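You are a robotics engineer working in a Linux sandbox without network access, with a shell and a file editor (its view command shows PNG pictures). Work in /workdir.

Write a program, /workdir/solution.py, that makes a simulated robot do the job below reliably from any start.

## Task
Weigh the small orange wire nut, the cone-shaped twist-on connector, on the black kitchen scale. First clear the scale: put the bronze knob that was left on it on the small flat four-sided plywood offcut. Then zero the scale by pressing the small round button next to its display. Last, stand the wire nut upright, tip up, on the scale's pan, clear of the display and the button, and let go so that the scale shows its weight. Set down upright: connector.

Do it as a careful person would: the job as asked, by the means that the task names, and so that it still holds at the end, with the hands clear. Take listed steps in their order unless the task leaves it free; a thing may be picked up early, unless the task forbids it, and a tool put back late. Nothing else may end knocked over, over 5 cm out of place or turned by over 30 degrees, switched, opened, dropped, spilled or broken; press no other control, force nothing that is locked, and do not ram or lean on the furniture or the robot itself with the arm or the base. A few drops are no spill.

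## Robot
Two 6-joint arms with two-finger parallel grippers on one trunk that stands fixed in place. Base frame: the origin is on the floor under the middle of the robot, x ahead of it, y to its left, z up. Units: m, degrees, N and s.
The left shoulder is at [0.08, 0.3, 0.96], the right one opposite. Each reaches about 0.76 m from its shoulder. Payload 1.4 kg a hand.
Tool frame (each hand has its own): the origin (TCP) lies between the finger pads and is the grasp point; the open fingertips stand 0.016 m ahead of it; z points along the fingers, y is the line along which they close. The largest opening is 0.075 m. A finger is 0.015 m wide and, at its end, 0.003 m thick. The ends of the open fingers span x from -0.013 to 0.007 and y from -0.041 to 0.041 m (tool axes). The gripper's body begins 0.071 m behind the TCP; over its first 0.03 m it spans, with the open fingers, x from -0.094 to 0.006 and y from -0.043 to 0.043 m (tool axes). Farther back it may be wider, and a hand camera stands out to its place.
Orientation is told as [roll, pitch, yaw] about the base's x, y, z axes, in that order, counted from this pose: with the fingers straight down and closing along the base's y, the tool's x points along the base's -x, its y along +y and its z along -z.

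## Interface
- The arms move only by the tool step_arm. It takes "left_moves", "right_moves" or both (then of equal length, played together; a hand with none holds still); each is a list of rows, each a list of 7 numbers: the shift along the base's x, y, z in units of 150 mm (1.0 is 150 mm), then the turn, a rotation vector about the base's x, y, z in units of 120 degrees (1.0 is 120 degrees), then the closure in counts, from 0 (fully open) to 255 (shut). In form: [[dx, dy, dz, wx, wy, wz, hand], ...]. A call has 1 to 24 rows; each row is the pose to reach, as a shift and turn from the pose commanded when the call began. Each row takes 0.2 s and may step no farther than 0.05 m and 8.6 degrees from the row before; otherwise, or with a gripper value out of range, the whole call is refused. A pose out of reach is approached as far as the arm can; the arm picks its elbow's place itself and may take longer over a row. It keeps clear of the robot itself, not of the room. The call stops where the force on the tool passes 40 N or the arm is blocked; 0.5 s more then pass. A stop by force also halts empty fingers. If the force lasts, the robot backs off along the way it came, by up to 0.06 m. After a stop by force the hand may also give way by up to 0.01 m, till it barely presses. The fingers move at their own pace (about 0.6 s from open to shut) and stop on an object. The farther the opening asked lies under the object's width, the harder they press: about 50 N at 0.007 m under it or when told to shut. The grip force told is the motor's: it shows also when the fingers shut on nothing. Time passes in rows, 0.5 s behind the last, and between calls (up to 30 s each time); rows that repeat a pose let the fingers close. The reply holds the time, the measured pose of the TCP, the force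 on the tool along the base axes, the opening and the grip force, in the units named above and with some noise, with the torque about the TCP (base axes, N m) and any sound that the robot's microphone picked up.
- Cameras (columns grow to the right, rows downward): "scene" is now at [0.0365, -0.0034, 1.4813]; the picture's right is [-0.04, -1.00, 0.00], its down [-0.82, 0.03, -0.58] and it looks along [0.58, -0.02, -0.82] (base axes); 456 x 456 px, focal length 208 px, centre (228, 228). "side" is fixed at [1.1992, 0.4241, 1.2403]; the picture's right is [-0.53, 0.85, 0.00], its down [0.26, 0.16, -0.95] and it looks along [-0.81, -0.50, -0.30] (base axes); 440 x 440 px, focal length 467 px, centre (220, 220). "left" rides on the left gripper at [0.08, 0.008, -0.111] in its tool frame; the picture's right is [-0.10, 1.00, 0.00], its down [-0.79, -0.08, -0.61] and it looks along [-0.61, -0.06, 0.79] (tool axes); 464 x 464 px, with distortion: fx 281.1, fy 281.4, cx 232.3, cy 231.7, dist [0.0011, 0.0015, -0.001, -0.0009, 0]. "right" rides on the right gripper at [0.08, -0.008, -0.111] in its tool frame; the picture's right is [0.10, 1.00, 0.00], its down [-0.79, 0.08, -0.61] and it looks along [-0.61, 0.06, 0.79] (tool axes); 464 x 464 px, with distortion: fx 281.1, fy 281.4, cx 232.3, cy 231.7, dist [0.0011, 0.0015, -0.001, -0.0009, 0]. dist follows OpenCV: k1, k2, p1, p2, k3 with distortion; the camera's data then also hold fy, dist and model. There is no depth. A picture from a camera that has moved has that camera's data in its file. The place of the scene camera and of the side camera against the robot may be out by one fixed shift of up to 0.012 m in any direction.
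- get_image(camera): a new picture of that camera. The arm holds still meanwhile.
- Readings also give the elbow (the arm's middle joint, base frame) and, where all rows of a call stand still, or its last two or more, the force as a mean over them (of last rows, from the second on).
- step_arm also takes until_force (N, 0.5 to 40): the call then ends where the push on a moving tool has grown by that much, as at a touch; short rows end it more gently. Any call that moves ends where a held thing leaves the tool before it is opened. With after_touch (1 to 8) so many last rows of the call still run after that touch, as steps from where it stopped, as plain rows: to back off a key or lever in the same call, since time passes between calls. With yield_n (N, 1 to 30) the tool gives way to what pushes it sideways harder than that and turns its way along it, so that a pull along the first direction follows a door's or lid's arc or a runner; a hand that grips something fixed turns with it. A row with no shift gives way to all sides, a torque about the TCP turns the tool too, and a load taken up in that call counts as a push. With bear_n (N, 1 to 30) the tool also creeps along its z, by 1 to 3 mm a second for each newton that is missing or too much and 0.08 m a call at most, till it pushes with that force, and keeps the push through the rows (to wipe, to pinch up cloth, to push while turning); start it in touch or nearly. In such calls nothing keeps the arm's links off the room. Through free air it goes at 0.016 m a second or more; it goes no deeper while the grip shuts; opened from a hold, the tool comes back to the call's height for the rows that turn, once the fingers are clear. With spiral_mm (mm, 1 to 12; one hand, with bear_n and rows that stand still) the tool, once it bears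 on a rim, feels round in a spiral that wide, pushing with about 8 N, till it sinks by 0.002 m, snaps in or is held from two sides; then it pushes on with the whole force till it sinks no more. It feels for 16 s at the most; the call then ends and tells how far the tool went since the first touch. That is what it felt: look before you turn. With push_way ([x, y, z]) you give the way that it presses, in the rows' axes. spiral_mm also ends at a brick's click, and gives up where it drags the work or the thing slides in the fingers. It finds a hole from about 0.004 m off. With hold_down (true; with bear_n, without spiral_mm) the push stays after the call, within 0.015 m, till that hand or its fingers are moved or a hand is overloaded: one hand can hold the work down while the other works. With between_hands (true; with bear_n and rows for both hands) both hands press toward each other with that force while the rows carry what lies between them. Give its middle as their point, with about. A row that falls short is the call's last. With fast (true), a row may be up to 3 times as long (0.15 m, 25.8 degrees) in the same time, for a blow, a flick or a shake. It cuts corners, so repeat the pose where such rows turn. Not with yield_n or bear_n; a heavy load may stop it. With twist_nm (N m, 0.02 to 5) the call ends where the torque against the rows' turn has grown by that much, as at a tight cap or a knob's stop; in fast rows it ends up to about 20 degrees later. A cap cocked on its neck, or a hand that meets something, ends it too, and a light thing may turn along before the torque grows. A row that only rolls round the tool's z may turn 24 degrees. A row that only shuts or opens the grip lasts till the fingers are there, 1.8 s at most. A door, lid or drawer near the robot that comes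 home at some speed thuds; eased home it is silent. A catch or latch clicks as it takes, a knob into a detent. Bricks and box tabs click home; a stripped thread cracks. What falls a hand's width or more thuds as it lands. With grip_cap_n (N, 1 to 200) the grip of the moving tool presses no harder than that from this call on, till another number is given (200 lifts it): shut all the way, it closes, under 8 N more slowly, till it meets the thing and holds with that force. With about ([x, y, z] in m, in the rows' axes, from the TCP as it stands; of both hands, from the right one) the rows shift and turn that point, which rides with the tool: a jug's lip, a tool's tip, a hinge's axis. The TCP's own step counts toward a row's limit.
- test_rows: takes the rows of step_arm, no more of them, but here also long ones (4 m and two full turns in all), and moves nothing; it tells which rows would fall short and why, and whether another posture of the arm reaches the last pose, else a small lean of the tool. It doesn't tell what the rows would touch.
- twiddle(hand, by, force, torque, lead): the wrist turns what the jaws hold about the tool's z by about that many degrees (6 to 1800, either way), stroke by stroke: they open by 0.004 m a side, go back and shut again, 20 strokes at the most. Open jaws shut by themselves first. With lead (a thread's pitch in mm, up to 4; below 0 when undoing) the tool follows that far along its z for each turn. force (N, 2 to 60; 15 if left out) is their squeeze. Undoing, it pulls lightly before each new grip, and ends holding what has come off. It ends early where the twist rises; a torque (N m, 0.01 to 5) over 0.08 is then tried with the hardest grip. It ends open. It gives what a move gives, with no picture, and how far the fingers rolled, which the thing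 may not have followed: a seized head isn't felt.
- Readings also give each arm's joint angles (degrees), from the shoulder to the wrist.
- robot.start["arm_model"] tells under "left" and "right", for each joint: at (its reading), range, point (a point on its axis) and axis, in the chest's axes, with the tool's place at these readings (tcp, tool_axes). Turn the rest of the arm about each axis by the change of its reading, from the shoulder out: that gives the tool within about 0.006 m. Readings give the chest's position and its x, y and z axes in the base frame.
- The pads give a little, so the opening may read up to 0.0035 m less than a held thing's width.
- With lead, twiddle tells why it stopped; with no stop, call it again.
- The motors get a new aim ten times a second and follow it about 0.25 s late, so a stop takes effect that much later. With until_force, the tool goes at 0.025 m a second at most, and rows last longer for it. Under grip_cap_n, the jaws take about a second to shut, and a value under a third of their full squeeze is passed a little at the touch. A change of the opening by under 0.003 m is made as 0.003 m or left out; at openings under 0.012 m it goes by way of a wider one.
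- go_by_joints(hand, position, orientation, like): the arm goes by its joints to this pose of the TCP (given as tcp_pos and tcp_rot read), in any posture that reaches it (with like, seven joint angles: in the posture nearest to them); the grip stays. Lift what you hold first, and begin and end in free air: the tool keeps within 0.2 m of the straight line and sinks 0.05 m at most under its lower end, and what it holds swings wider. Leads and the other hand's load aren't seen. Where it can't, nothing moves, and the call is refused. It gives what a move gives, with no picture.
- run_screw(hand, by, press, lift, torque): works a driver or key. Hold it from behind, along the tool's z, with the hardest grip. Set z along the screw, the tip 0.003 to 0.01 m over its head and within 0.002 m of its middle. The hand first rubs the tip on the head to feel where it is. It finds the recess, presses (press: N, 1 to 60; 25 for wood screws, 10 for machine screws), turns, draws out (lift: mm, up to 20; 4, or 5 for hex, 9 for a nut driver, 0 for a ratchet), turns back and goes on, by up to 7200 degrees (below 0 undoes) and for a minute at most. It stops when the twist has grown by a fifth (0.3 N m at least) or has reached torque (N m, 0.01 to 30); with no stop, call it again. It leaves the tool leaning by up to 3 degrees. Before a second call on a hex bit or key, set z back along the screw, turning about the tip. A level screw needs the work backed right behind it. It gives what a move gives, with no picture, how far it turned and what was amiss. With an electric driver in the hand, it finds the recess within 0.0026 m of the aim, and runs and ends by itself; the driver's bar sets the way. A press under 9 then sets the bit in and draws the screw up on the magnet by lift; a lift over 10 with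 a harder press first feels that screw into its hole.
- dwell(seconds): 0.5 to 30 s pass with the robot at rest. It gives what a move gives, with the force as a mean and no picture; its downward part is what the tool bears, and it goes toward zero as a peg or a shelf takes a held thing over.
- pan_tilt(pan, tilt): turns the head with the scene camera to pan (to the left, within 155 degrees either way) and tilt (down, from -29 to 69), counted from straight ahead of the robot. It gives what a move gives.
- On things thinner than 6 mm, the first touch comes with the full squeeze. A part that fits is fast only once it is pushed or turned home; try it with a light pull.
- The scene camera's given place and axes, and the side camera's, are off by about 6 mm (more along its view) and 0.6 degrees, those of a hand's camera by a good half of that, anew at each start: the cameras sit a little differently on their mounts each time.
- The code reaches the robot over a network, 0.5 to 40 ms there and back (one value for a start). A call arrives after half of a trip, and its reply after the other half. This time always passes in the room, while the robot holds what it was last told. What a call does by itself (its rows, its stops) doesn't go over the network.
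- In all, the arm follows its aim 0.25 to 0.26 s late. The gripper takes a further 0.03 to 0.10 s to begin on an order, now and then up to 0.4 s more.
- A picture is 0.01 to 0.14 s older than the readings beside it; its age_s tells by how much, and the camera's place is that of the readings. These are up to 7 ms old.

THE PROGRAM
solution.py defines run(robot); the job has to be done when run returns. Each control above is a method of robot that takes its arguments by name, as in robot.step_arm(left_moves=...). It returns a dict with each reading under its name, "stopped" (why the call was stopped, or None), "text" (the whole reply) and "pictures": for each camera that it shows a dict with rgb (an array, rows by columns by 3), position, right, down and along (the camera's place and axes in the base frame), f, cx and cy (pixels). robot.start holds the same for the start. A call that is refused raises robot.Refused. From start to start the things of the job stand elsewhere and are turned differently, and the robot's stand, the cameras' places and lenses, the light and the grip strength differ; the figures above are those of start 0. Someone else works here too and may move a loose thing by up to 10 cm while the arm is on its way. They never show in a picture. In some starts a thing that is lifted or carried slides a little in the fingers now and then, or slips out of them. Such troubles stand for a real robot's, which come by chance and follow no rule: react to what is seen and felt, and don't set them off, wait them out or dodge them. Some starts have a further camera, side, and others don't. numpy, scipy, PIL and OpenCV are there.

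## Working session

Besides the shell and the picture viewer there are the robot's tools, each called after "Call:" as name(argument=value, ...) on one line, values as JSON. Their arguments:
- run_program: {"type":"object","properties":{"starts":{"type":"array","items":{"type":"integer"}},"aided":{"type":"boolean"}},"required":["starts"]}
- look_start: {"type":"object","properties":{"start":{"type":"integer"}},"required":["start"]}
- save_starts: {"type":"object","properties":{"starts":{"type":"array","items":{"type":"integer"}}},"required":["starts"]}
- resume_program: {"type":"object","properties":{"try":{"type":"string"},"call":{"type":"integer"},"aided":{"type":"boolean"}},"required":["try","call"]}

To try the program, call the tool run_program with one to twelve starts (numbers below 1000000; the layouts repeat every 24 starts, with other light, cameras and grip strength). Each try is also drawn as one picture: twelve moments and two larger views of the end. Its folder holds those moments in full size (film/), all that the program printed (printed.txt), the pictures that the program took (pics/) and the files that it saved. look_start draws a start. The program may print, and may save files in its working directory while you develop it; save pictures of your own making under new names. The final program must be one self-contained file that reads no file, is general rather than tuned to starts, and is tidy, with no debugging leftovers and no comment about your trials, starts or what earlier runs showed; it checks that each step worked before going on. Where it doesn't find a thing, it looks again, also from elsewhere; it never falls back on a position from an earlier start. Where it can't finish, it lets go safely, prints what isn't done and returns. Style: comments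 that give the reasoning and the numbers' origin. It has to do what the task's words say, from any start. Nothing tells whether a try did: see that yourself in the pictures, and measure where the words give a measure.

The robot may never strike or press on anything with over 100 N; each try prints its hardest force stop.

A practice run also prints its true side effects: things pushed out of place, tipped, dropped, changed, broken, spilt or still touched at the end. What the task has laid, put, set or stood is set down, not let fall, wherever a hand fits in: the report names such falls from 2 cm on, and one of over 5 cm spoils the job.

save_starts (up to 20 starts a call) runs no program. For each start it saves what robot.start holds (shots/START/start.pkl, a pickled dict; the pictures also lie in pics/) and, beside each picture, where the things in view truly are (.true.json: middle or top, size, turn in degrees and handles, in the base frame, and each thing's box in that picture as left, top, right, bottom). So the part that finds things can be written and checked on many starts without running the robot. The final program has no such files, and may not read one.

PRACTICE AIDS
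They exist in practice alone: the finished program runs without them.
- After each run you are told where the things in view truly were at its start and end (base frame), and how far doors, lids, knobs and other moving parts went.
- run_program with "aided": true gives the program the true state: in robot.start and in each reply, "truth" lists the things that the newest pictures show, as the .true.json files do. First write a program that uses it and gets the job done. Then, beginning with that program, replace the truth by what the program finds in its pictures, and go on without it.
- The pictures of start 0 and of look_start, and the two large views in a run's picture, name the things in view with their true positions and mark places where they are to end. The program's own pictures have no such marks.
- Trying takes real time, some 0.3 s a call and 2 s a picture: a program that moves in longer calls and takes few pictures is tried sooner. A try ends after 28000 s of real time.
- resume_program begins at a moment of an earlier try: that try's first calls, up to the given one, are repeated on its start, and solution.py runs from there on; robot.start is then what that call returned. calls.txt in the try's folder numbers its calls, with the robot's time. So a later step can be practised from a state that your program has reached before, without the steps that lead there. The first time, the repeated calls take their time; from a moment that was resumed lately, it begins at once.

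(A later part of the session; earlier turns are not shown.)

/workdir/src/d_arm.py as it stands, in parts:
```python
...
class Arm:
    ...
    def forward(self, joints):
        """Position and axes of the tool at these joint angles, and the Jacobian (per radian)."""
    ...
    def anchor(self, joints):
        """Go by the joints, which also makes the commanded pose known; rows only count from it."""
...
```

```bash
cd /workdir && cat src/[a-y]_*.py > solution.py && python -m py_compile solution.py && wc -l solution.py && grep -nE "open\(|pickle|truth|aided|import |print\(|[Tt]rial|\bruns?\b|\bstarts?\b" solution.py | cut -c1-150; sed -n '/one arm$/,/the job$/p' solution.py
```

```text
1184 solution.py
11:from itertools import cycle, product
13:import cv2
14:import numpy as np
15:from scipy import ndimage
16:from scipy.spatial.transform import Rotation
171:    for start, end in zip(corners, np.roll(corners, -1, axis=0)):
172:        normal, count = np.cross(unit(end - start), UP), round(np.linalg.norm(end - start) / step)
175:            points.append(start + share * (end - start) + radius * normal)
230:    # A point is hidden where its line of sight runs through the shape.
308:    fits = [snap(view, parts, pivot, spread, (10, 8, 6, 5, 4, 3, 2, 2, 1.5)[skip:], start)
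309:            for start in [np.zeros(6), *draws[np.argsort(-score)[:8]]] for skip in (0, 4)]
394:def fit_slab(view, slab, parts, spread, widths, start=np.zeros(6)):
396:    x, _, match, seen = snap(view, parts, slab.top, spread, widths, start)
433:        start = search(view, [(outline, cue)], rough.top, spread) if lost else np.zeros(6)
434:        offcut, match, seen = fit_slab(view, rough, [(outline, cue)], spread, (1.2, 1, 1, 0.8), start)
535:        model = robot.start["arm_model"][side]
536:        chest = np.array(robot.start["chest position"])
552:        self.absorb(robot.start)
652:        start, start_axes = self.pose()
653:        shift, spin = position - start, turn_between(start_axes, axes)
659:            following = self.joints_for(start + share * shift - sink * UP, turn(share * spin) @ start_axes, joints)[0]
829:            arm.calibrate_lens(robot.start["pictures"][arm.side])
1162:def run(robot):
1175:            print(f"Trying to {steps[0][0]}: {trouble}.")
1178:        print(f"Not done: {name}.")
1184:        print(f"Not done: take the hands away, as {trouble}.")
# ---------------------------------------------------------------- one arm

FINGERS_DOWN = np.diag([-1.0, 1.0, -1.0])       # the tool's axes at roll, pitch and yaw 0
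FULL_GAP = 75 * MM
# One finger's corners in tool axes, with y counted outward from its pad: a wedge, measured in the hand picture.
FINGER = np.array([(7, 0, 16), (7, 3, 16), (-4, 0, 16), (7, 6, -10), (7, 27, -65), (7, 0, -70), (-45, 0, -50)]) * MM
FINGER_APEX = np.array([6.5, 39, 15.5]) * MM    # the open finger's outermost point, as its camera sees it
CAMERA_BOX = np.array(list(product((-13, 13), (-13, 13), (-22, 0)))) * MM      # its housing, measured from the lens
GRIPPER_BOX = np.array(list(product((-94, 6), (-43, 43), (-101, -71)))) * MM   # from the manual
# Measured for each joint: how far it trails its aim in a slow sweep, and its torque for that lag.
FRICTION = np.array([0.2, 0.75, 0.3, 0.25, 0.3, 0.3])   # degrees
STIFFNESS = np.array([80, 80, 80, 10, 10, 10])          # N m a radian
ELBOW, LEAST_BEND = 2, 31   # with a straighter elbow the arm no longer follows its rows truly
JOINT_STEP = 4.5    # degrees a row; after faster moves the links drift on for a second, unseen by the motors
GRIP_FORCE = 20     # newtons: ample for 10 cubic centimetres of bronze, and gentle on the nut's plastic
# What the readings may be off by, sized to add up to the manual's 2 to 6 degrees: an offset of each
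# joint (radians) and a shift of the shoulder, which last, and a wobble of the tool (backlash, flex),
# which changes with each move.
LASTING = np.r_[np.radians([1.5, 1.5, 1.5, 2, 2, 2]), 12 * MM, 12 * MM, 12 * MM]
WOBBLE = np.r_[1.5 * MM, 2.5 * MM, 2 * MM, np.radians([0.4, 0.3, 0.4])]


class Arm:
    """Moves one hand. Poses are true ones, in the scale's world; self.error turns them into readings.

    The error is laid out as LASTING and WOBBLE are, and self.doubt is its covariance.
    """

    def __init__(self, robot, side):
        self.robot, self.side, self.sign = robot, side, 1 if side == "left" else -1
        model = robot.start["arm_model"][side]
        chest = np.array(robot.start["chest position"])
        # The model lists seven joints; the one that this arm lacks has no axis.
        self.used = [i for i, axis in enumerate(model["axis"]) if np.linalg.norm(axis) > 0.5]
        self.rest = np.array(model["at"], float)[self.used]
        self.limits = np.array(model["range"], float)[self.used].T + [[3], [-3]]    # kept off the end stops
        self.limits[0, ELBOW] = LEAST_BEND
        self.pivots = np.array(model["point"])[self.used] + chest
        self.hinges = unit(np.array(model["axis"], float)[self.used])
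        self.rest_position = np.array(model["tcp"]) + chest
        self.rest_axes = Rotation.from_matrix(np.array(model["tool_axes"]).T).as_matrix()
        self.forget_error()
        # The camera as the manual gives it: tipped by 37.8 degrees toward the fingers, 5.6 degrees askew.
        self.lens = np.array([80.4, 8 * self.sign, -110.5]) * MM
        self.lens_axes = about_z(5.6 * self.sign) @ turn([0, np.radians(-37.8), 0]) @ about_z(90)
        self.lens_true = self.lens
        self.aim, self.aim_joints, self.closure = None, None, 0
        self.absorb(robot.start)

    def forget_error(self):
        self.error, self.doubt = np.zeros(15), np.diag(np.r_[LASTING, WOBBLE]) ** 2

    # -- kinematics

    def forward(self, joints):
        """Position and axes of the tool at these joint angles, and the Jacobian (per radian)."""
        axes, shift, pivots, hinges = np.eye(3), np.zeros(3), [], []
        for pivot, hinge, angle in zip(self.pivots, self.hinges, np.radians(joints - self.rest)):
            pivots.append(axes @ pivot + shift)
            hinges.append(axes @ hinge)
            axes = axes @ turn(hinge * angle)
            shift = pivots[-1] - axes @ pivot
        position = axes @ self.rest_position + shift
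        return position, axes @ self.rest_axes, np.c_[np.cross(hinges, position - np.array(pivots)), hinges].T

    def inverse(self, position, axes, joints, offset=0.0, limits=(-360, 360)):
        """Joint angles within the limits for which joints + offset come nearest to this pose, and the miss."""
        lever = np.array([1, 1, 1, 0.1, 0.1, 0.1])      # a radian counts as 0.1 m
        joints = np.clip(joints, *limits)
        for _ in range(40):
            here, here_axes, jacobian = self.forward(joints + offset)
            miss, jacobian = np.r_[position - here, turn_between(here_axes, axes)] * lever, jacobian * lever[:, None]
            for _ in range(2):      # the second time without the joints that are at a limit
                step = np.degrees(jacobian.T @ np.linalg.solve(jacobian @ jacobian.T + 2e-5 * np.eye(6), miss))
                jacobian[:, (joints <= limits[0]) & (step < 0) | (joints >= limits[1]) & (step > 0)] = 0
            if np.abs(step).max() < 0.003:
                break
            joints = np.clip(joints + step / max(1, np.abs(step).max() / 15), *limits)
        return joints, np.linalg.norm(miss)

    def joints_for(self, position, axes, seed=None):
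        """Joint readings at which the tool truly has this pose, and the miss."""
        return self.inverse(position - self.error[6:9] - self.error[9:12], turn(-self.error[12:]) @ axes,
                            self.rest if seed is None else seed, np.degrees(self.error[:6]), self.limits)

    def pose(self):
        """The tool's true position and axes, as well as they are known."""
        position, axes, _ = self.forward(self.joints + np.degrees(self.error[:6]))
        return position + self.error[6:9] + self.error[9:12], turn(self.error[12:]) @ axes

    def reach_for(self, point):
        """How far a point is from the first joint's upright axis."""
        return np.linalg.norm((point - self.error[6:9] - self.pivots[0])[:2])

    def facing(self, point, pitch, roll=0.0, swing=0.0):
        """Tool axes that point away from the shoulder toward a point, pitched up from straight down."""
        dx, dy = (point - self.pivots[0])[:2]
        heading = np.degrees(np.arctan2(dy, dx)) + swing
        return about_z(heading) @ turn([0, -np.radians(pitch), 0]) @ FINGERS_DOWN @ about_z(roll)

    # -- moving

    def absorb(self, reply):
        """Take over the readings. The TCP is given more finely than the joints, so they are solved from it."""
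        position = np.array(reply[self.side + "_tcp_pos"], float)
        axes = Rotation.from_euler("xyz", reply[self.side + "_tcp_rot"], degrees=True).as_matrix() @ FINGERS_DOWN
        self.joints = self.inverse(position, axes, np.array(reply[self.side + "_joint angles"], float)[self.used])[0]
        self.gap = reply[self.side + "_finger_gap"]
        self.reply = reply

    def anchor(self, joints):
        """Go by the joints, which also makes the commanded pose known; rows only count from it."""
        position, axes, _ = self.forward(joints)
        like = np.zeros(7)
        like[self.used] = joints
        angles = Rotation.from_matrix(axes @ FINGERS_DOWN).as_euler("xyz", degrees=True)
        self.absorb(self.robot.go_by_joints(hand=self.side, position=position.tolist(), orientation=angles.tolist(),
                                            like=like.tolist()))
        self.aim, self.aim_joints = (position, axes), joints

    def play(self, path, **options):
        """Command a list of joint angles as rows, each well within the manual's 0.05 m and 8.6 degrees."""
        poses, last = [self.aim], self.aim_joints
        for joints in path:
            ends = poses[-1], self.forward(joints)
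            parts = int(max(np.linalg.norm(ends[1][0] - ends[0][0]) / 0.04, np.abs(joints - last).max() / JOINT_STEP,
                            np.degrees(np.linalg.norm(turn_between(ends[0][1], ends[1][1]))) / 7)) + 1
            poses += [self.forward(last + (joints - last) * (i + 1) / parts)[:2] for i in range(parts)]
            last = joints
        for first in range(1, len(poses), 24):      # a call takes 24 rows, in units of 0.15 m and 120 degrees
            chunk = poses[first:first + 24]
            rows = [[*((position - self.aim[0]) / 0.15).tolist(),
                     *(np.degrees(turn_between(self.aim[1], axes)) / 120).tolist(), self.closure]
                    for position, axes in chunk]
            self.absorb(self.robot.step_arm(**{self.side + "_moves": rows}, **options))
            self.aim = chunk[-1]
            why = self.reply["stopped"]
            if why:
                self.anchor(self.joints)
                raise Failure(f"the {self.side} arm was stopped: {why}")
        self.aim_joints = path[-1]

    def move(self, position, axes, step=0.02, sink=0.0):
        """Go straight to a pose, step metres a row, with each joint aimed ahead by its friction.

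        With sink, the whole way is aimed that much lower, so that the hand bears on what is under it.
        """
        start, start_axes = self.pose()
        shift, spin = position - start, turn_between(start_axes, axes)
        count = int(max(np.linalg.norm(shift) / step, np.linalg.norm(spin) / (5 * step))) + 1
        joints, lead, path = self.joints, self.aim_joints - self.joints, []
        if count > 2:       # the extra lead of a joint that had stuck would make a longer move overshoot
            lead = np.clip(lead, -1.3 * FRICTION, 1.3 * FRICTION)
        for share in np.arange(1, count + 1) / count:
            following = self.joints_for(start + share * shift - sink * UP, turn(share * spin) @ start_axes, joints)[0]
            way = np.sign(following - joints) * (np.abs(following - joints) > 0.03)
            lead = np.where(way == 0, lead, way * np.maximum(way * lead, 0.85 * FRICTION))
            joints = following
            path.append(joints + lead)
        self.play(path + 2 * path[-1:])     # two rows more, as the arm follows 0.25 s late

    def reach(self, position, axes, step, within, moves=3):
        """Move, and correct till the readings are there. A joint that sticks is aimed farther each time."""
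        for _ in range(moves):
            self.move(position, axes, step)
            if np.linalg.norm(self.pose()[0] - position) < within:
                break

    def press(self, force):
        """Bear down by so many newtons more. Aimed straight down, the soft wrist would make the fingertip skid."""
        torques = -force * self.forward(self.joints)[2][2]
        self.play(3 * [self.aim_joints + np.degrees(torques / STIFFNESS)])

    def grip(self, gap):
        """Open or shut. Joints that still strain against their friction would creep meanwhile, so they are eased."""
        self.closure = int(round(255 * (1 - gap / FULL_GAP)))
        self.play(4 * [self.joints + 0.3 * (self.aim_joints - self.joints)], grip_cap_n=GRIP_FORCE)

    # -- seeing

    def calibrate_lens(self, shot):
        """The camera sits some millimetres off its mount; the two open fingertips in its picture tell by how much."""
        view = View(shot)
        view.eye, view.axes = self.lens, self.lens_axes     # all in tool axes
        warm = view.rgb[..., 0] - 0.6 * view.rgb[..., 2]
        apexes = FINGER_APEX * np.array([[1, -1, 1], [1, 1, 1]])
        rays = []
        for column, row in np.round(view.project(apexes)).astype(int):
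            # The tip is the top of the dark shape that comes in from below; 32 pixels are 16 mm there.
            patch = warm[row - 35:row + 65, column - 32:column + 32]
            dark = cv2.resize(patch, None, fx=4, fy=4, interpolation=cv2.INTER_CUBIC) < (
                np.percentile(patch, 5) + np.median(patch[:20])) / 2
            labels = ndimage.label(dark)[0]
            rows, columns = np.nonzero(labels == np.bincount(labels[-1], dark[-1]).argmax())
            tip = (columns[rows < rows.min() + 8].mean() + 0.5) / 4 - 0.5, rows.min() / 4 - 0.5
            rays.append(self.lens_axes @ view.rays(np.add(tip, (column - 32, row - 35)))[0])
        # The lens is where the two rays, laid through the fingertips, meet.
        lengths = np.linalg.lstsq(np.c_[-rays[0], rays[1]], apexes[1] - apexes[0], rcond=None)[0]
        lens = np.mean(apexes - lengths[:, None] * rays, axis=0)
        if np.linalg.norm(lens - self.lens) < 20 * MM:      # more than any mount is off by: not a fingertip
            self.lens_true = lens

    def fingers(self, gap):
        """The corners of both fingers in tool axes."""
        return [(FINGER + [0, gap / 2, 0]) * [1, sign, 1] for sign in (1, -1)]

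    def hull(self, gap):
        """Points in tool axes on what may touch first: the fingers' edges, the camera, the gripper's body."""
        fingers = [corners[a] + share * (corners[b] - corners[a]) for corners in self.fingers(gap)
                   for a, b in ((0, 2), (1, 3), (3, 4), (2, 6)) for share in (0, 0.33, 0.67, 1)]
        return np.r_[fingers, self.lens_true + CAMERA_BOX @ self.lens_axes.T, GRIPPER_BOX]

    def place_camera(self, view):
        """Give a hand picture its camera's true place."""
        position, axes = self.pose()
        view.eye, view.axes = position + axes @ self.lens_true, axes @ self.lens_axes

    def look(self, scale, lost=False):
        """A hand picture, with the arm's error brought up to date from the scale's outline in it."""
        view = View(self.robot.get_image(camera=self.side)["pictures"][self.side])
        view.eye, view.axes, hidden = self.lens_true, self.lens_axes, np.zeros_like(view.free)
        for corners in self.fingers(self.gap):
            pixels = np.round(view.project(corners)).astype(np.int32)
            cv2.fillConvexPoly(hidden, cv2.convexHull(pixels), 1)
        hidden[int(view.centre[1] + 0.3 * view.focal[1]):] = 1     # the gripper's body
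        view.free[cv2.dilate(hidden, np.ones((9, 9), np.uint8)) > 0] = 0

        # A Kalman filter. Since the last picture, the wobble has partly changed and the rest hardly.
        fade = np.r_[np.ones(9), np.full(6, 0.7)]
        self.error = self.error * fade
        self.doubt = self.doubt * np.outer(fade, fade) + np.diag(np.r_[0.02 * LASTING, 0.7 * WOBBLE]) ** 2
        self.place_camera(view)
        position, _, jacobian = self.forward(self.joints + np.degrees(self.error[:6]))
        effect = np.c_[jacobian, np.eye(6, 3), np.eye(6)]           # of the errors on the tool's pose ...
        effect[:3] += np.cross(effect[3:].T, view.eye - position).T  # ... and so on the camera's
        spread = effect @ self.doubt @ effect.T
        change, remaining, view.match, view.seen = fit_camera(view, scale, spread, lost)
        # A scrap of the outline, or one seen edge-on, would fit many poses.
        if view.match > 0.4 and view.seen > 15 and view.eye[2] > scale.top[2] + 15 * MM:
            gain = self.doubt @ effect.T @ np.linalg.inv(spread)
            self.error = self.error + gain @ change
            self.doubt = self.doubt - gain @ (spread - remaining) @ gain.T
            self.place_camera(view)
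        return view


# ---------------------------------------------------------------- the job
```

```bash
cd /workdir && python - <<'E'
p='src/d_arm.py';s=open(p).read()
a='''            if why:
                self.anchor(self.joints)
'''
b='''            if why:     # after a stop the robot holds about the measured pose; anchoring makes that exact
                self.aim, self.aim_joints = self.forward(self.joints)[:2], self.joints
                self.anchor(self.joints)
'''
assert s.count(a)==1;open(p,'w').write(s.replace(a,b))
E
cat src/[a-y]_*.py > solution.py && python -m py_compile solution.py && awk 'length>120' solution.py | wc -l && md5sum solution.py && cp solution.py final_candidate1.py
```

```text
0
843ddab1d9504327d65748de50bf54a9  solution.py
```

Call:
run_program(starts=[1000,1001,1002,1003,1004,1005,1006,1007,1008,1009,1010,1011])

```text
start 1000: the program ran to its end; ended at 125 s after 82 calls; force stops 0; side effects: none; picture: runs/022_start1000/film.png
truly, at the start (base frame, m): bronze cabinet knob middle [0.619, -0.096, 0.911], turned 165.0 degrees; plywood offcut middle [0.68, -0.265, 0.889], turned 49.0 degrees; kitchen scale tare button middle [0.564, -0.155, 0.899], slid to -0.0 (shut 0.0, open 0.002); wire connector middle [0.699, 0.097, 0.892], turned 158.0 degrees; kitchen scale pan top [0.668, -0.1, 0.898], turned -90.0 degrees; shelf support clip middle [0.66, 0.16, 0.886], turned 90.0 degrees; kitchen scale middle [0.65, -0.1, 0.889], turned -90.0 degrees; flat marking pencil middle [0.77, 0.532, 0.883], turned 98.0 degrees
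truly, at the end (base frame, m): bronze cabinet knob middle [0.681, -0.267, 0.911], turned 147.0 degrees; plywood offcut middle [0.68, -0.265, 0.889], turned 49.0 degrees; kitchen scale tare button middle [0.564, -0.155, 0.899], slid to -0.0 (shut 0.0, open 0.002); wire connector middle [0.623, -0.074, 0.91], turned 142.0 degrees; kitchen scale pan top [0.668, -0.1, 0.898], turned -90.0 degrees; cedar shim middle [0.71, -0.68, 0.883], turned 88.0 degrees; flat marking pencil middle [0.77, 0.532, 0.883], turned 98.0 degrees; cedar shim middle [0.76, -0.68, 0.883], turned 93.0 degrees; shelf support clip middle [0.66, 0.16, 0.886], turned 90.0 degrees; marking awl middle [0.824, 0.51, 0.894], turned 94.0 degrees
truly, parts that move: kitchen scale tare button slides from 0 (shut) to 2 (open) mm: -0 at the start, -0 to 1 on the way, -0 at the end; first hinge screw slides from 0 (shut) to 14 (open) mm: 0 at the start, 0 to 0 on the way, 0 at the end; second hinge screw slides from 0 (shut) to 14 (open) mm: 0 at the start, 0 to 0 on the way, 0 at the end; third hinge screw slides from 0 (shut) to 14 (open) mm: 0 at the start, 0 to 0 on the way, 0 at the end; fourth hinge screw slides from 0 (shut) to 14 (open) mm: 14 at the start, 14 to 14 on the way, 14 at the end

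start 1001: the program ran to its end; ended at 302 s after 149 calls; force stops 0; side effects: none; picture: runs/022_start1001/film.png
truly, at the start (base frame, m): bronze cabinet knob middle [0.765, 0.023, 0.911], turned 77.0 degrees; plywood offcut middle [0.63, -0.139, 0.889], turned 123.0 degrees; kitchen scale tare button middle [0.614, -0.005, 0.899], slid to -0.0 (shut 0.0, open 0.002); wire connector middle [0.794, 0.314, 0.892], turned -121.0 degrees; kitchen scale pan top [0.718, 0.05, 0.898], turned -90.0 degrees; shelf support clip middle [0.71, 0.31, 0.886], turned 90.0 degrees; kitchen scale middle [0.7, 0.05, 0.889], turned -90.0 degrees; cedar shim middle [0.76, -0.53, 0.883], turned 88.0 degrees
truly, at the end (base frame, m): bronze cabinet knob middle [0.637, -0.139, 0.911], turned 59.0 degrees; plywood offcut middle [0.63, -0.139, 0.889], turned 123.0 degrees; kitchen scale tare button middle [0.614, -0.005, 0.899], slid to -0.0 (shut 0.0, open 0.002); wire connector middle [0.707, 0.062, 0.91], turned -144.0 degrees; kitchen scale pan top [0.718, 0.05, 0.898], turned -90.0 degrees; shelf support clip middle [0.71, 0.31, 0.886], turned 90.0 degrees; vise crank handle middle [0.451, -0.83, 0.959], turned to 0.0 degrees (shut 0.0, open 2880.0); cedar shim middle [0.76, -0.53, 0.883], turned 88.0 degrees; vise sliding jaw middle [0.567, -0.83, 0.96], slid to 0.0 (shut 0.0, open 0.048); cedar shim middle [0.81, -0.53, 0.883], turned 93.0 degrees
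truly, parts that move: kitchen scale tare button slides from 0 (shut) to 2 (open) mm: -0 at the start, -0 to 1.1 on the way, -0 at the end; vise crank handle turns from 0 (shut) to 2880 (open) degrees: 0 at the start, 0 to 0 on the way, 0 at the end; vise sliding jaw slides from 0 (shut) to 48 (open) mm: 0 at the start, 0 to 0 on the way, 0 at the end; first hinge screw slides from 0 (shut) to 14 (open) mm: 0 at the start, 0 to 0 on the way, 0 at the end; second hinge screw slides from 0 (shut) to 14 (open) mm: 0 at the start, 0 to 0 on the way, 0 at the end; third hinge screw slides from 0 (shut) to 14 (open) mm: 0 at the start, 0 to 0 on the way, 0 at the end; fourth hinge screw slides from 0 (shut) to 14 (open) mm: 14 at the start, 14 to 14 on the way, 14 at the end; first dowel slides from 0 (shut) to 16 (open) mm: 0 at the start, 0 to 0 on the way, 0 at the end
Trying to put the knob on the offcut: the knob is no longer where it was seen.

start 1002: the program ran to its end; ended at 129 s after 79 calls; force stops 0; side effects: none; picture: runs/022_start1002/film.png
truly, at the start (base frame, m): bronze cabinet knob middle [0.673, -0.008, 0.911], turned 77.0 degrees; plywood offcut middle [0.545, -0.218, 0.889], turned -109.0 degrees; kitchen scale tare button middle [0.564, -0.105, 0.899], slid to -0.0 (shut 0.0, open 0.002); wire connector middle [0.586, 0.095, 0.892], turned -139.0 degrees; kitchen scale pan top [0.668, -0.05, 0.898], turned -90.0 degrees; kitchen scale middle [0.65, -0.05, 0.889], turned -90.0 degrees; cedar shim middle [0.71, -0.63, 0.883], turned 88.0 degrees
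truly, at the end (base frame, m): bronze cabinet knob middle [0.545, -0.218, 0.911], turned 61.0 degrees; plywood offcut middle [0.545, -0.218, 0.889], turned -109.0 degrees; kitchen scale tare button middle [0.564, -0.105, 0.899], slid to -0.0 (shut 0.0, open 0.002); wire connector middle [0.634, -0.034, 0.91], turned -148.0 degrees; kitchen scale pan top [0.668, -0.05, 0.898], turned -90.0 degrees; cedar shim middle [0.71, -0.63, 0.883], turned 88.0 degrees; flat marking pencil middle [0.77, 0.582, 0.883], turned 98.0 degrees; cedar shim middle [0.76, -0.63, 0.883], turned 93.0 degrees; marking awl middle [0.824, 0.56, 0.894], turned 94.0 degrees
truly, parts that move: kitchen scale tare button slides from 0 (shut) to 2 (open) mm: -0 at the start, -0 to 2 on the way, -0 at the end; first hinge screw slides from 0 (shut) to 14 (open) mm: 0 at the start, 0 to 0 on the way, 0 at the end; second hinge screw slides from 0 (shut) to 14 (open) mm: 0 at the start, 0 to 0 on the way, 0 at the end; third hinge screw slides from 0 (shut) to 14 (open) mm: 0 at the start, 0 to 0 on the way, 0 at the end

start 1003: the program ran to its end; ended at 127 s after 75 calls; force stops 0; side effects: none; picture: runs/022_start1003/film.png
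truly, at the start (base frame, m): bronze cabinet knob middle [0.623, 0.007, 0.911], turned -15.0 degrees; plywood offcut middle [0.543, -0.188, 0.889], turned -82.0 degrees; kitchen scale tare button middle [0.564, -0.005, 0.899], slid to -0.0 (shut 0.0, open 0.002); wire connector middle [0.58, 0.301, 0.892], turned -66.0 degrees; kitchen scale pan top [0.668, 0.05, 0.898], turned -90.0 degrees; shelf support clip middle [0.66, 0.31, 0.886], turned 90.0 degrees; kitchen scale middle [0.65, 0.05, 0.889], turned -90.0 degrees; cedar shim middle [0.71, -0.53, 0.883], turned 88.0 degrees; cedar shim middle [0.76, -0.53, 0.883], turned 93.0 degrees; second hinge screw middle [0.83, 0.214, 0.912], slid to 0.0 (shut 0.0, open 0.014)
truly, at the end (base frame, m): bronze cabinet knob middle [0.542, -0.188, 0.911], turned -31.0 degrees; plywood offcut middle [0.543, -0.188, 0.889], turned -82.0 degrees; kitchen scale tare button middle [0.564, -0.005, 0.899], slid to -0.0 (shut 0.0, open 0.002); wire connector middle [0.653, 0.049, 0.91], turned -89.0 degrees; kitchen scale pan top [0.668, 0.05, 0.898], turned -90.0 degrees; shelf support clip middle [0.66, 0.31, 0.886], turned 90.0 degrees; cedar shim middle [0.71, -0.53, 0.883], turned 88.0 degrees; vise crank handle middle [0.401, -0.83, 0.959], turned to 0.0 degrees (shut 0.0, open 2880.0); vise sliding jaw middle [0.517, -0.83, 0.96], slid to 0.0 (shut 0.0, open 0.048); cedar shim middle [0.76, -0.53, 0.883], turned 93.0 degrees; flat marking pencil middle [0.77, 0.682, 0.883], turned 98.0 degrees
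truly, parts that move: kitchen scale tare button slides from 0 (shut) to 2 (open) mm: -0 at the start, -0 to 1.2 on the way, -0 at the end; second hinge screw slides from 0 (shut) to 14 (open) mm: 0 at the start, 0 to 0 on the way, 0 at the end; vise crank handle turns from 0 (shut) to 2880 (open) degrees: 0 at the start, 0 to 0 on the way, 0 at the end; vise sliding jaw slides from 0 (shut) to 48 (open) mm: 0 at the start, 0 to 0 on the way, 0 at the end; first hinge screw slides from 0 (shut) to 14 (open) mm: 0 at the start, 0 to 0 on the way, 0 at the end; third hinge screw slides from 0 (shut) to 14 (open) mm: 0 at the start, 0 to 0 on the way, 0 at the end

start 1004: the program ran to its end; ended at 118 s after 74 calls; force stops 0; side effects: none; picture: runs/022_start1004/film.png
truly, at the start (base frame, m): bronze cabinet knob middle [0.615, 0.091, 0.911], turned -45.0 degrees; plywood offcut middle [0.668, -0.202, 0.889], turned -23.0 degrees; kitchen scale tare button middle [0.564, -0.005, 0.899], slid to -0.0 (shut 0.0, open 0.002); wire connector middle [0.569, 0.209, 0.892], turned 178.0 degrees; kitchen scale pan top [0.668, 0.05, 0.898], turned -90.0 degrees; shelf support clip middle [0.66, 0.31, 0.886], turned 90.0 degrees; kitchen scale middle [0.65, 0.05, 0.889], turned -90.0 degrees; cedar shim middle [0.71, -0.53, 0.883], turned 88.0 degrees; cedar shim middle [0.76, -0.53, 0.883], turned 93.0 degrees; second hinge screw middle [0.83, 0.214, 0.912], slid to 0.0 (shut 0.0, open 0.014)
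truly, at the end (base frame, m): bronze cabinet knob middle [0.666, -0.206, 0.911], turned -71.0 degrees; plywood offcut middle [0.668, -0.202, 0.889], turned -23.0 degrees; kitchen scale tare button middle [0.564, -0.005, 0.899], slid to -0.0 (shut 0.0, open 0.002); wire connector middle [0.652, 0.048, 0.91], turned 165.0 degrees; kitchen scale pan top [0.668, 0.05, 0.898], turned -90.0 degrees; shelf support clip middle [0.66, 0.31, 0.886], turned 90.0 degrees; cedar shim middle [0.71, -0.53, 0.883], turned 88.0 degrees; vise crank handle middle [0.401, -0.83, 0.959], turned to 0.0 degrees (shut 0.0, open 2880.0); cedar shim middle [0.76, -0.53, 0.883], turned 93.0 degrees; vise sliding jaw middle [0.517, -0.83, 0.96], slid to 0.0 (shut 0.0, open 0.048); flat marking pencil middle [0.77, 0.682, 0.883], turned 98.0 degrees
truly, parts that move: kitchen scale tare button slides from 0 (shut) to 2 (open) mm: -0 at the start, -0 to 1.4 on the way, -0 at the end; second hinge screw slides from 0 (shut) to 14 (open) mm: 0 at the start, 0 to 0 on the way, 0 at the end; vise crank handle turns from 0 (shut) to 2880 (open) degrees: 0 at the start, 0 to 0 on the way, 0 at the end; vise sliding jaw slides from 0 (shut) to 48 (open) mm: 0 at the start, 0 to 0 on the way, 0 at the end; first hinge screw slides from 0 (shut) to 14 (open) mm: 0 at the start, 0 to 0 on the way, 0 at the end; third hinge screw slides from 0 (shut) to 14 (open) mm: 0 at the start, 0 to 0 on the way, 0 at the end

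start 1005: the program ran to its end; ended at 180 s after 107 calls; force stops 0; side effects: none; picture: runs/022_start1005/film.png
truly, at the start (base frame, m): bronze cabinet knob middle [0.665, 0.064, 0.911], turned 134.0 degrees; plywood offcut middle [0.676, -0.165, 0.889], turned 136.0 degrees; kitchen scale tare button middle [0.564, -0.005, 0.899], slid to -0.0 (shut 0.0, open 0.002); wire connector middle [0.625, 0.325, 0.892], turned 30.0 degrees; kitchen scale pan top [0.668, 0.05, 0.898], turned -90.0 degrees; shelf support clip middle [0.66, 0.31, 0.886], turned 90.0 degrees; kitchen scale middle [0.65, 0.05, 0.889], turned -90.0 degrees; cedar shim middle [0.71, -0.53, 0.883], turned 88.0 degrees; cedar shim middle [0.76, -0.53, 0.883], turned 93.0 degrees; second hinge screw middle [0.83, 0.214, 0.912], slid to 0.0 (shut 0.0, open 0.014)
truly, at the end (base frame, m): bronze cabinet knob middle [0.675, -0.165, 0.911], turned 120.0 degrees; plywood offcut middle [0.676, -0.165, 0.889], turned 136.0 degrees; kitchen scale tare button middle [0.564, -0.005, 0.899], slid to -0.0 (shut 0.0, open 0.002); wire connector middle [0.647, 0.048, 0.91], turned 7.0 degrees; kitchen scale pan top [0.668, 0.05, 0.898], turned -90.0 degrees; cedar shim middle [0.71, -0.53, 0.883], turned 88.0 degrees; shelf support clip middle [0.66, 0.31, 0.886], turned 90.0 degrees; vise crank handle middle [0.401, -0.83, 0.959], turned to 0.0 degrees (shut 0.0, open 2880.0); cedar shim middle [0.76, -0.53, 0.883], turned 93.0 degrees; vise sliding jaw middle [0.517, -0.83, 0.96], slid to 0.0 (shut 0.0, open 0.048)
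truly, parts that move: kitchen scale tare button slides from 0 (shut) to 2 (open) mm: -0 at the start, -0 to 0.1 on the way, -0 at the end; second hinge screw slides from 0 (shut) to 14 (open) mm: 0 at the start, 0 to 0 on the way, 0 at the end; vise crank handle turns from 0 (shut) to 2880 (open) degrees: 0 at the start, 0 to 0 on the way, 0 at the end; vise sliding jaw slides from 0 (shut) to 48 (open) mm: 0 at the start, 0 to 0 on the way, 0 at the end; first hinge screw slides from 0 (shut) to 14 (open) mm: 0 at the start, 0 to 0 on the way, 0 at the end; third hinge screw slides from 0 (shut) to 14 (open) mm: 0 at the start, 0 to 0 on the way, 0 at the end

start 1006: the program ran to its end; ended at 121 s after 74 calls; force stops 0; side effects: none; picture: runs/022_start1006/film.png
truly, at the start (base frame, m): bronze cabinet knob middle [0.638, -0.008, 0.911], turned -132.0 degrees; plywood offcut middle [0.609, -0.262, 0.889], turned 9.0 degrees; kitchen scale tare button middle [0.564, -0.055, 0.899], slid to -0.0 (shut 0.0, open 0.002); wire connector middle [0.642, 0.186, 0.892], turned -27.0 degrees; kitchen scale pan top [0.668, 0.0, 0.898], turned -90.0 degrees; shelf support clip middle [0.66, 0.26, 0.886], turned 90.0 degrees; kitchen scale middle [0.65, 0.0, 0.889], turned -90.0 degrees; cedar shim middle [0.71, -0.58, 0.883], turned 88.0 degrees; cedar shim middle [0.76, -0.58, 0.883], turned 93.0 degrees
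truly, at the end (base frame, m): bronze cabinet knob middle [0.606, -0.265, 0.911], turned -156.0 degrees; plywood offcut middle [0.609, -0.262, 0.889], turned 9.0 degrees; kitchen scale tare button middle [0.564, -0.055, 0.899], slid to -0.0 (shut 0.0, open 0.002); wire connector middle [0.638, 0.011, 0.91], turned -42.0 degrees; kitchen scale pan top [0.668, 0.0, 0.898], turned -90.0 degrees; cedar shim middle [0.71, -0.58, 0.883], turned 88.0 degrees; shelf support clip middle [0.66, 0.26, 0.886], turned 90.0 degrees; cedar shim middle [0.76, -0.58, 0.883], turned 93.0 degrees; flat marking pencil middle [0.77, 0.632, 0.883], turned 98.0 degrees; vise crank handle middle [0.401, -0.88, 0.959], turned to 0.0 degrees (shut 0.0, open 2880.0); vise sliding jaw middle [0.517, -0.88, 0.96], slid to 0.0 (shut 0.0, open 0.048); marking awl middle [0.824, 0.61, 0.894], turned 94.0 degrees
truly, parts that move: kitchen scale tare button slides from 0 (shut) to 2 (open) mm: -0 at the start, -0 to 1.7 on the way, -0 at the end; vise crank handle turns from 0 (shut) to 2880 (open) degrees: 0 at the start, 0 to 0 on the way, 0 at the end; vise sliding jaw slides from 0 (shut) to 48 (open) mm: 0 at the start, 0 to 0 on the way, 0 at the end; first hinge screw slides from 0 (shut) to 14 (open) mm: 0 at the start, 0 to 0 on the way, 0 at the end; second hinge screw slides from 0 (shut) to 14 (open) mm: 0 at the start, 0 to 0 on the way, 0 at the end; third hinge screw slides from 0 (shut) to 14 (open) mm: 0 at the start, 0 to 0 on the way, 0 at the end; fourth hinge screw slides from 0 (shut) to 14 (open) mm: 14 at the start, 14 to 14 on the way, 14 at the end

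start 1007: the program ran to its end; ended at 133 s after 81 calls; force stops 0; side effects: none; picture: runs/022_start1007/film.png
truly, at the start (base frame, m): bronze cabinet knob middle [0.668, -0.034, 0.911], turned 145.0 degrees; plywood offcut middle [0.519, -0.236, 0.889], turned 10.0 degrees; kitchen scale tare button middle [0.564, -0.055, 0.899], slid to -0.0 (shut 0.0, open 0.002); wire connector middle [0.614, 0.158, 0.892], turned 141.0 degrees; kitchen scale pan top [0.668, 0.0, 0.898], turned -90.0 degrees; shelf support clip middle [0.66, 0.26, 0.886], turned 90.0 degrees; kitchen scale middle [0.65, 0.0, 0.889], turned -90.0 degrees; cedar shim middle [0.71, -0.58, 0.883], turned 88.0 degrees; cedar shim middle [0.76, -0.58, 0.883], turned 93.0 degrees
truly, at the end (base frame, m): bronze cabinet knob middle [0.522, -0.239, 0.911], turned 128.0 degrees; plywood offcut middle [0.519, -0.236, 0.889], turned 10.0 degrees; kitchen scale tare button middle [0.564, -0.055, 0.899], slid to -0.0 (shut 0.0, open 0.002); wire connector middle [0.637, 0.015, 0.91], turned 129.0 degrees; kitchen scale pan top [0.668, 0.0, 0.898], turned -90.0 degrees; cedar shim middle [0.71, -0.58, 0.883], turned 88.0 degrees; shelf support clip middle [0.66, 0.26, 0.886], turned 90.0 degrees; cedar shim middle [0.76, -0.58, 0.883], turned 93.0 degrees; flat marking pencil middle [0.77, 0.632, 0.883], turned 98.0 degrees; vise sliding jaw middle [0.517, -0.88, 0.96], slid to 0.0 (shut 0.0, open 0.048)
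truly, parts that move: kitchen scale tare button slides from 0 (shut) to 2 (open) mm: -0 at the start, -0 to 2 on the way, -0 at the end; vise crank handle turns from 0 (shut) to 2880 (open) degrees: 0 at the start, 0 to 0 on the way, 0 at the end; vise sliding jaw slides from 0 (shut) to 48 (open) mm: 0 at the start, 0 to 0 on the way, 0 at the end; first hinge screw slides from 0 (shut) to 14 (open) mm: 0 at the start, 0 to 0 on the way, 0 at the end; second hinge screw slides from 0 (shut) to 14 (open) mm: 0 at the start, 0 to 0 on the way, 0 at the end; third hinge screw slides from 0 (shut) to 14 (open) mm: 0 at the start, 0 to 0 on the way, 0 at the end; fourth hinge screw slides from 0 (shut) to 14 (open) mm: 14 at the start, 14 to 14 on the way, 14 at the end

start 1008: the program ran to its end; ended at 131 s after 81 calls; force stops 0; side effects: none; picture: runs/022_start1008/film.png
truly, at the start (base frame, m): bronze cabinet knob middle [0.658, 0.044, 0.911], turned 164.0 degrees; plywood offcut middle [0.658, -0.272, 0.889], turned 1.0 degrees; kitchen scale tare button middle [0.564, -0.055, 0.899], slid to -0.0 (shut 0.0, open 0.002); wire connector middle [0.701, 0.257, 0.892], turned 124.0 degrees; kitchen scale pan top [0.668, 0.0, 0.898], turned -90.0 degrees; shelf support clip middle [0.66, 0.26, 0.886], turned 90.0 degrees; kitchen scale middle [0.65, 0.0, 0.889], turned -90.0 degrees; cedar shim middle [0.71, -0.58, 0.883], turned 88.0 degrees; cedar shim middle [0.76, -0.58, 0.883], turned 93.0 degrees
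truly, at the end (base frame, m): bronze cabinet knob middle [0.658, -0.275, 0.911], turned 156.0 degrees; plywood offcut middle [0.658, -0.272, 0.889], turned 1.0 degrees; kitchen scale tare button middle [0.564, -0.055, 0.899], slid to -0.0 (shut 0.0, open 0.002); wire connector middle [0.639, -0.001, 0.91], turned 102.0 degrees; kitchen scale pan top [0.668, 0.0, 0.898], turned -90.0 degrees; cedar shim middle [0.71, -0.58, 0.883], turned 88.0 degrees; shelf support clip middle [0.66, 0.26, 0.886], turned 90.0 degrees; cedar shim middle [0.76, -0.58, 0.883], turned 93.0 degrees; vise crank handle middle [0.401, -0.88, 0.959], turned to 0.0 degrees (shut 0.0, open 2880.0); flat marking pencil middle [0.77, 0.632, 0.883], turned 98.0 degrees; vise sliding jaw middle [0.517, -0.88, 0.96], slid to 0.0 (shut 0.0, open 0.048)
truly, parts that move: kitchen scale tare button slides from 0 (shut) to 2 (open) mm: -0 at the start, -0 to 1.8 on the way, -0 at the end; vise crank handle turns from 0 (shut) to 2880 (open) degrees: 0 at the start, 0 to 0 on the way, 0 at the end; vise sliding jaw slides from 0 (shut) to 48 (open) mm: 0 at the start, 0 to 0 on the way, 0 at the end; first hinge screw slides from 0 (shut) to 14 (open) mm: 0 at the start, 0 to 0 on the way, 0 at the end; second hinge screw slides from 0 (shut) to 14 (open) mm: 0 at the start, 0 to 0 on the way, 0 at the end; third hinge screw slides from 0 (shut) to 14 (open) mm: 0 at the start, 0 to 0 on the way, 0 at the end; fourth hinge screw slides from 0 (shut) to 14 (open) mm: 14 at the start, 14 to 14 on the way, 14 at the end; first dowel slides from 0 (shut) to 16 (open) mm: 0 at the start, 0 to 0 on the way, 0 at the end

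start 1009: the program ran to its end; ended at 118 s after 72 calls; force stops 0; side effects: none; picture: runs/022_start1009/film.png
truly, at the start (base frame, m): bronze cabinet knob middle [0.603, -0.051, 0.911], turned -145.0 degrees; plywood offcut middle [0.502, -0.206, 0.889], turned 90.0 degrees; kitchen scale tare button middle [0.564, -0.055, 0.899], slid to -0.0 (shut 0.0, open 0.002); wire connector middle [0.616, 0.125, 0.892], turned 179.0 degrees; kitchen scale pan top [0.668, 0.0, 0.898], turned -90.0 degrees; shelf support clip middle [0.66, 0.26, 0.886], turned 90.0 degrees; kitchen scale middle [0.65, 0.0, 0.889], turned -90.0 degrees; cedar shim middle [0.71, -0.58, 0.883], turned 88.0 degrees; cedar shim middle [0.76, -0.58, 0.883], turned 93.0 degrees
truly, at the end (base frame, m): bronze cabinet knob middle [0.505, -0.207, 0.911], turned -158.0 degrees; plywood offcut middle [0.502, -0.206, 0.889], turned 90.0 degrees; kitchen scale tare button middle [0.564, -0.055, 0.899], slid to -0.0 (shut 0.0, open 0.002); wire connector middle [0.635, 0.015, 0.91], turned 170.0 degrees; kitchen scale pan top [0.668, 0.0, 0.898], turned -90.0 degrees; cedar shim middle [0.71, -0.58, 0.883], turned 88.0 degrees; shelf support clip middle [0.66, 0.26, 0.886], turned 90.0 degrees; cedar shim middle [0.76, -0.58, 0.883], turned 93.0 degrees; flat marking pencil middle [0.77, 0.632, 0.883], turned 98.0 degrees; vise sliding jaw middle [0.517, -0.88, 0.96], slid to 0.0 (shut 0.0, open 0.048); marking awl middle [0.824, 0.61, 0.894], turned 94.0 degrees
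truly, parts that move: kitchen scale tare button slides from 0 (shut) to 2 (open) mm: -0 at the start, -0 to 1.9 on the way, -0 at the end; vise crank handle turns from 0 (shut) to 2880 (open) degrees: 0 at the start, 0 to 0 on the way, 0 at the end; vise sliding jaw slides from 0 (shut) to 48 (open) mm: 0 at the start, 0 to 0 on the way, 0 at the end; first hinge screw slides from 0 (shut) to 14 (open) mm: 0 at the start, 0 to 0 on the way, 0 at the end; second hinge screw slides from 0 (shut) to 14 (open) mm: 0 at the start, 0 to 0 on the way, 0 at the end; third hinge screw slides from 0 (shut) to 14 (open) mm: 0 at the start, 0 to 0 on the way, 0 at the end

start 1010: the program ran to its end; ended at 127 s after 80 calls; force stops 0; side effects: none; picture: runs/022_start1010/film.png
truly, at the start (base frame, m): bronze cabinet knob middle [0.673, -0.098, 0.911], turned -146.0 degrees; plywood offcut middle [0.603, -0.37, 0.889], turned -153.0 degrees; kitchen scale tare button middle [0.564, -0.105, 0.899], slid to -0.0 (shut 0.0, open 0.002); wire connector middle [0.67, 0.265, 0.892], turned 118.0 degrees; kitchen scale pan top [0.668, -0.05, 0.898], turned -90.0 degrees; shelf support clip middle [0.66, 0.21, 0.886], turned 90.0 degrees; kitchen scale middle [0.65, -0.05, 0.889], turned -90.0 degrees; cedar shim middle [0.71, -0.63, 0.883], turned 88.0 degrees
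truly, at the end (base frame, m): bronze cabinet knob middle [0.601, -0.368, 0.911], turned -172.0 degrees; plywood offcut middle [0.603, -0.37, 0.889], turned -153.0 degrees; kitchen scale tare button middle [0.564, -0.105, 0.899], slid to -0.0 (shut 0.0, open 0.002); wire connector middle [0.636, -0.022, 0.91], turned 93.0 degrees; kitchen scale pan top [0.668, -0.05, 0.898], turned -90.0 degrees; cedar shim middle [0.71, -0.63, 0.883], turned 88.0 degrees; shelf support clip middle [0.66, 0.21, 0.886], turned 90.0 degrees; flat marking pencil middle [0.77, 0.582, 0.883], turned 98.0 degrees; cedar shim middle [0.76, -0.63, 0.883], turned 93.0 degrees
truly, parts that move: kitchen scale tare button slides from 0 (shut) to 2 (open) mm: -0 at the start, -0 to 2 on the way, -0 at the end; first hinge screw slides from 0 (shut) to 14 (open) mm: 0 at the start, 0 to 0 on the way, 0 at the end; second hinge screw slides from 0 (shut) to 14 (open) mm: 0 at the start, 0 to 0 on the way, 0 at the end; third hinge screw slides from 0 (shut) to 14 (open) mm: 0 at the start, 0 to 0 on the way, 0 at the end; first dowel slides from 0 (shut) to 16 (open) mm: 0 at the start, 0 to 0 on the way, 0 at the end; fourth hinge screw slides from 0 (shut) to 14 (open) mm: 14 at the start, 14 to 14 on the way, 14 at the end

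start 1011: the program ran to its end; ended at 111 s after 73 calls; force stops 0; side effects: none; picture: runs/022_start1011/film.png
truly, at the start (base frame, m): bronze cabinet knob middle [0.606, 0.045, 0.911], turned -73.0 degrees; plywood offcut middle [0.653, -0.107, 0.889], turned 23.0 degrees; kitchen scale tare button middle [0.564, 0.045, 0.899], slid to -0.0 (shut 0.0, open 0.002); wire connector middle [0.731, 0.212, 0.892], turned 158.0 degrees; kitchen scale pan top [0.668, 0.1, 0.898], turned -90.0 degrees; shelf support clip middle [0.66, 0.36, 0.886], turned 90.0 degrees; kitchen scale middle [0.65, 0.1, 0.889], turned -90.0 degrees; cedar shim middle [0.71, -0.48, 0.883], turned 88.0 degrees; cedar shim middle [0.76, -0.48, 0.883], turned 93.0 degrees; second hinge screw middle [0.83, 0.264, 0.912], slid to 0.0 (shut 0.0, open 0.014); first hinge screw middle [0.83, 0.216, 0.912], slid to 0.0 (shut 0.0, open 0.014)
truly, at the end (base frame, m): bronze cabinet knob middle [0.65, -0.11, 0.911], turned -93.0 degrees; plywood offcut middle [0.653, -0.107, 0.889], turned 23.0 degrees; kitchen scale tare button middle [0.564, 0.045, 0.899], slid to -0.0 (shut 0.0, open 0.002); wire connector middle [0.669, 0.099, 0.91], turned 147.0 degrees; kitchen scale pan top [0.668, 0.1, 0.898], turned -90.0 degrees; shelf support clip middle [0.66, 0.36, 0.886], turned 90.0 degrees; vise crank handle middle [0.401, -0.78, 0.959], turned to 0.0 degrees (shut 0.0, open 2880.0); cedar shim middle [0.71, -0.48, 0.883], turned 88.0 degrees; vise sliding jaw middle [0.517, -0.78, 0.96], slid to 0.0 (shut 0.0, open 0.048); cedar shim middle [0.76, -0.48, 0.883], turned 93.0 degrees
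truly, parts that move: kitchen scale tare button slides from 0 (shut) to 2 (open) mm: -0 at the start, -0 to 1.7 on the way, -0 at the end; second hinge screw slides from 0 (shut) to 14 (open) mm: 0 at the start, 0 to 0 on the way, 0 at the end; first hinge screw slides from 0 (shut) to 14 (open) mm: 0 at the start, 0 to 0 on the way, 0 at the end; vise crank handle turns from 0 (shut) to 2880 (open) degrees: 0 at the start, 0 to 0 on the way, 0 at the end; vise sliding jaw slides from 0 (shut) to 48 (open) mm: 0 at the start, 0 to 0 on the way, 0 at the end; third hinge screw slides from 0 (shut) to 14 (open) mm: 0 at the start, 0 to 0 on the way, 0 at the end
```

```bash
cd /workdir; md5sum solution.py; ls runs/022_start1005 runs/022_start1005/pics | tr '\n' ' '; echo; cat runs/022_start1005/printed.txt; awk '{printf "%s:%s:%s ", $1,$2,$4}' runs/022_start1005/calls.txt; echo; head -3 runs/022_start1005/calls.txt
```

```text
843ddab1d9504327d65748de50bf54a9  solution.py
runs/022_start1005: calls.txt film film.png pics printed.txt solution.py  runs/022_start1005/pics: 000_left.json 000_left.png 000_right.json 000_right.png 000_scene.json 000_scene.png 000_side.json 000_side.png 007_scene.json 007_scene.png 010_right.json 010_right.png 012_right.json 012_right.png 015_right.json 015_right.png 020_left.json 020_left.png 026_left.json 026_left.png 031_left.json 031_left.png 039_left.json 039_left.png 043_right.json 043_right.png 046_right.json 046_right.png 049_right.json 049_right.png 052_right.json 052_right.png 056_right.json 056_right.png 061_right.json 061_right.png 064_right.json 064_right.png 075_right.json 075_right.png 077_right.json 077_right.png 081_right.json 081_right.png 083_right.json 083_right.png 095_left.json 095_left.png 098_left.json 098_left.png 101_left.json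 101_left.png 105_left.json 105_left.png 109_left.json 109_left.png 112_left.json 112_left.png 116_left.json 116_left.png 119_left.json 119_left.png 130_left.json 130_left.png 
1:1.0:go_by_joints 2:3.5:step_arm 3:4.4:go_by_joints 4:7.2:step_arm 5:8.3:pan_tilt 6:8.3:get_image 7:17.3:step_arm 8:17.4:get_image 9:20.2:step_arm 10:20.2:get_image 11:23.2:step_arm 12:23.2:get_image 13:30.2:step_arm 14:30.9:step_arm 15:34.9:step_arm 16:34.9:get_image 17:36.8:step_arm 18:42.2:step_arm 19:43.9:step_arm 20:44.0:get_image 21:46.0:step_arm 22:47.1:step_arm 23:48.3:step_arm 24:48.3:get_image 25:50.4:step_arm 26:51.9:step_arm 27:56.7:step_arm 28:58.6:step_arm 29:63.2:step_arm 30:63.2:get_image 31:69.2:step_arm 32:74.0:step_arm 33:74.1:get_image 34:75.9:step_arm 35:76.0:get_image 36:78.5:step_arm 37:80.8:step_arm 38:80.9:get_image 39:82.7:step_arm 40:82.8:get_image 41:84.2:step_arm 42:85.3:step_arm 43:86.5:step_arm 44:86.5:get_image 45:88.5:step_arm 46:89.9:step_arm 47:91.0:step_arm 48:91.0:get_image 49:95.3:step_arm 50:95.3:get_image 51:97.3:step_arm 52:98.5:step_arm 53:99.6:step_arm 54:100.9:step_arm 55:102.2:step_arm 56:103.6:step_arm 57:105.5:step_arm 58:107.9:step_arm 59:107.9:get_image 60:111.5:step_arm 61:111.5:get_image 62:113.4:step_arm 63:115.3:step_arm 64:115.4:get_image 65:117.2:step_arm 66:117.2:get_image 67:118.4:step_arm 68:119.5:step_arm 69:120.7:step_arm 70:122.6:step_arm 71:123.7:step_arm 72:125.7:step_arm 73:131.1:step_arm 74:131.9:step_arm 75:135.7:step_arm 76:135.7:get_image 77:139.4:step_arm 78:139.4:get_image 79:141.5:step_arm 80:143.8:step_arm 81:143.8:get_image 82:145.6:step_arm 83:146.8:step_arm 84:146.8:get_image 85:148.2:step_arm 86:149.3:step_arm 87:150.5:step_arm 88:150.5:get_image 89:151.7:step_arm 90:152.8:step_arm 91:152.9:get_image 92:154.3:step_arm 93:156.1:step_arm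 94:156.1:get_image 95:161.6:step_arm 96:162.3:step_arm 97:162.3:get_image 98:164.0:step_arm 99:165.1:step_arm 100:166.3:step_arm 101:167.6:step_arm 102:168.9:step_arm 103:170.3:step_arm 104:172.2:step_arm 105:174.8:step_arm 106:174.8:get_image 107:180.2:step_arm 
1 1.0 s go_by_joints
2 3.5 s step_arm
3 4.4 s go_by_joints
```

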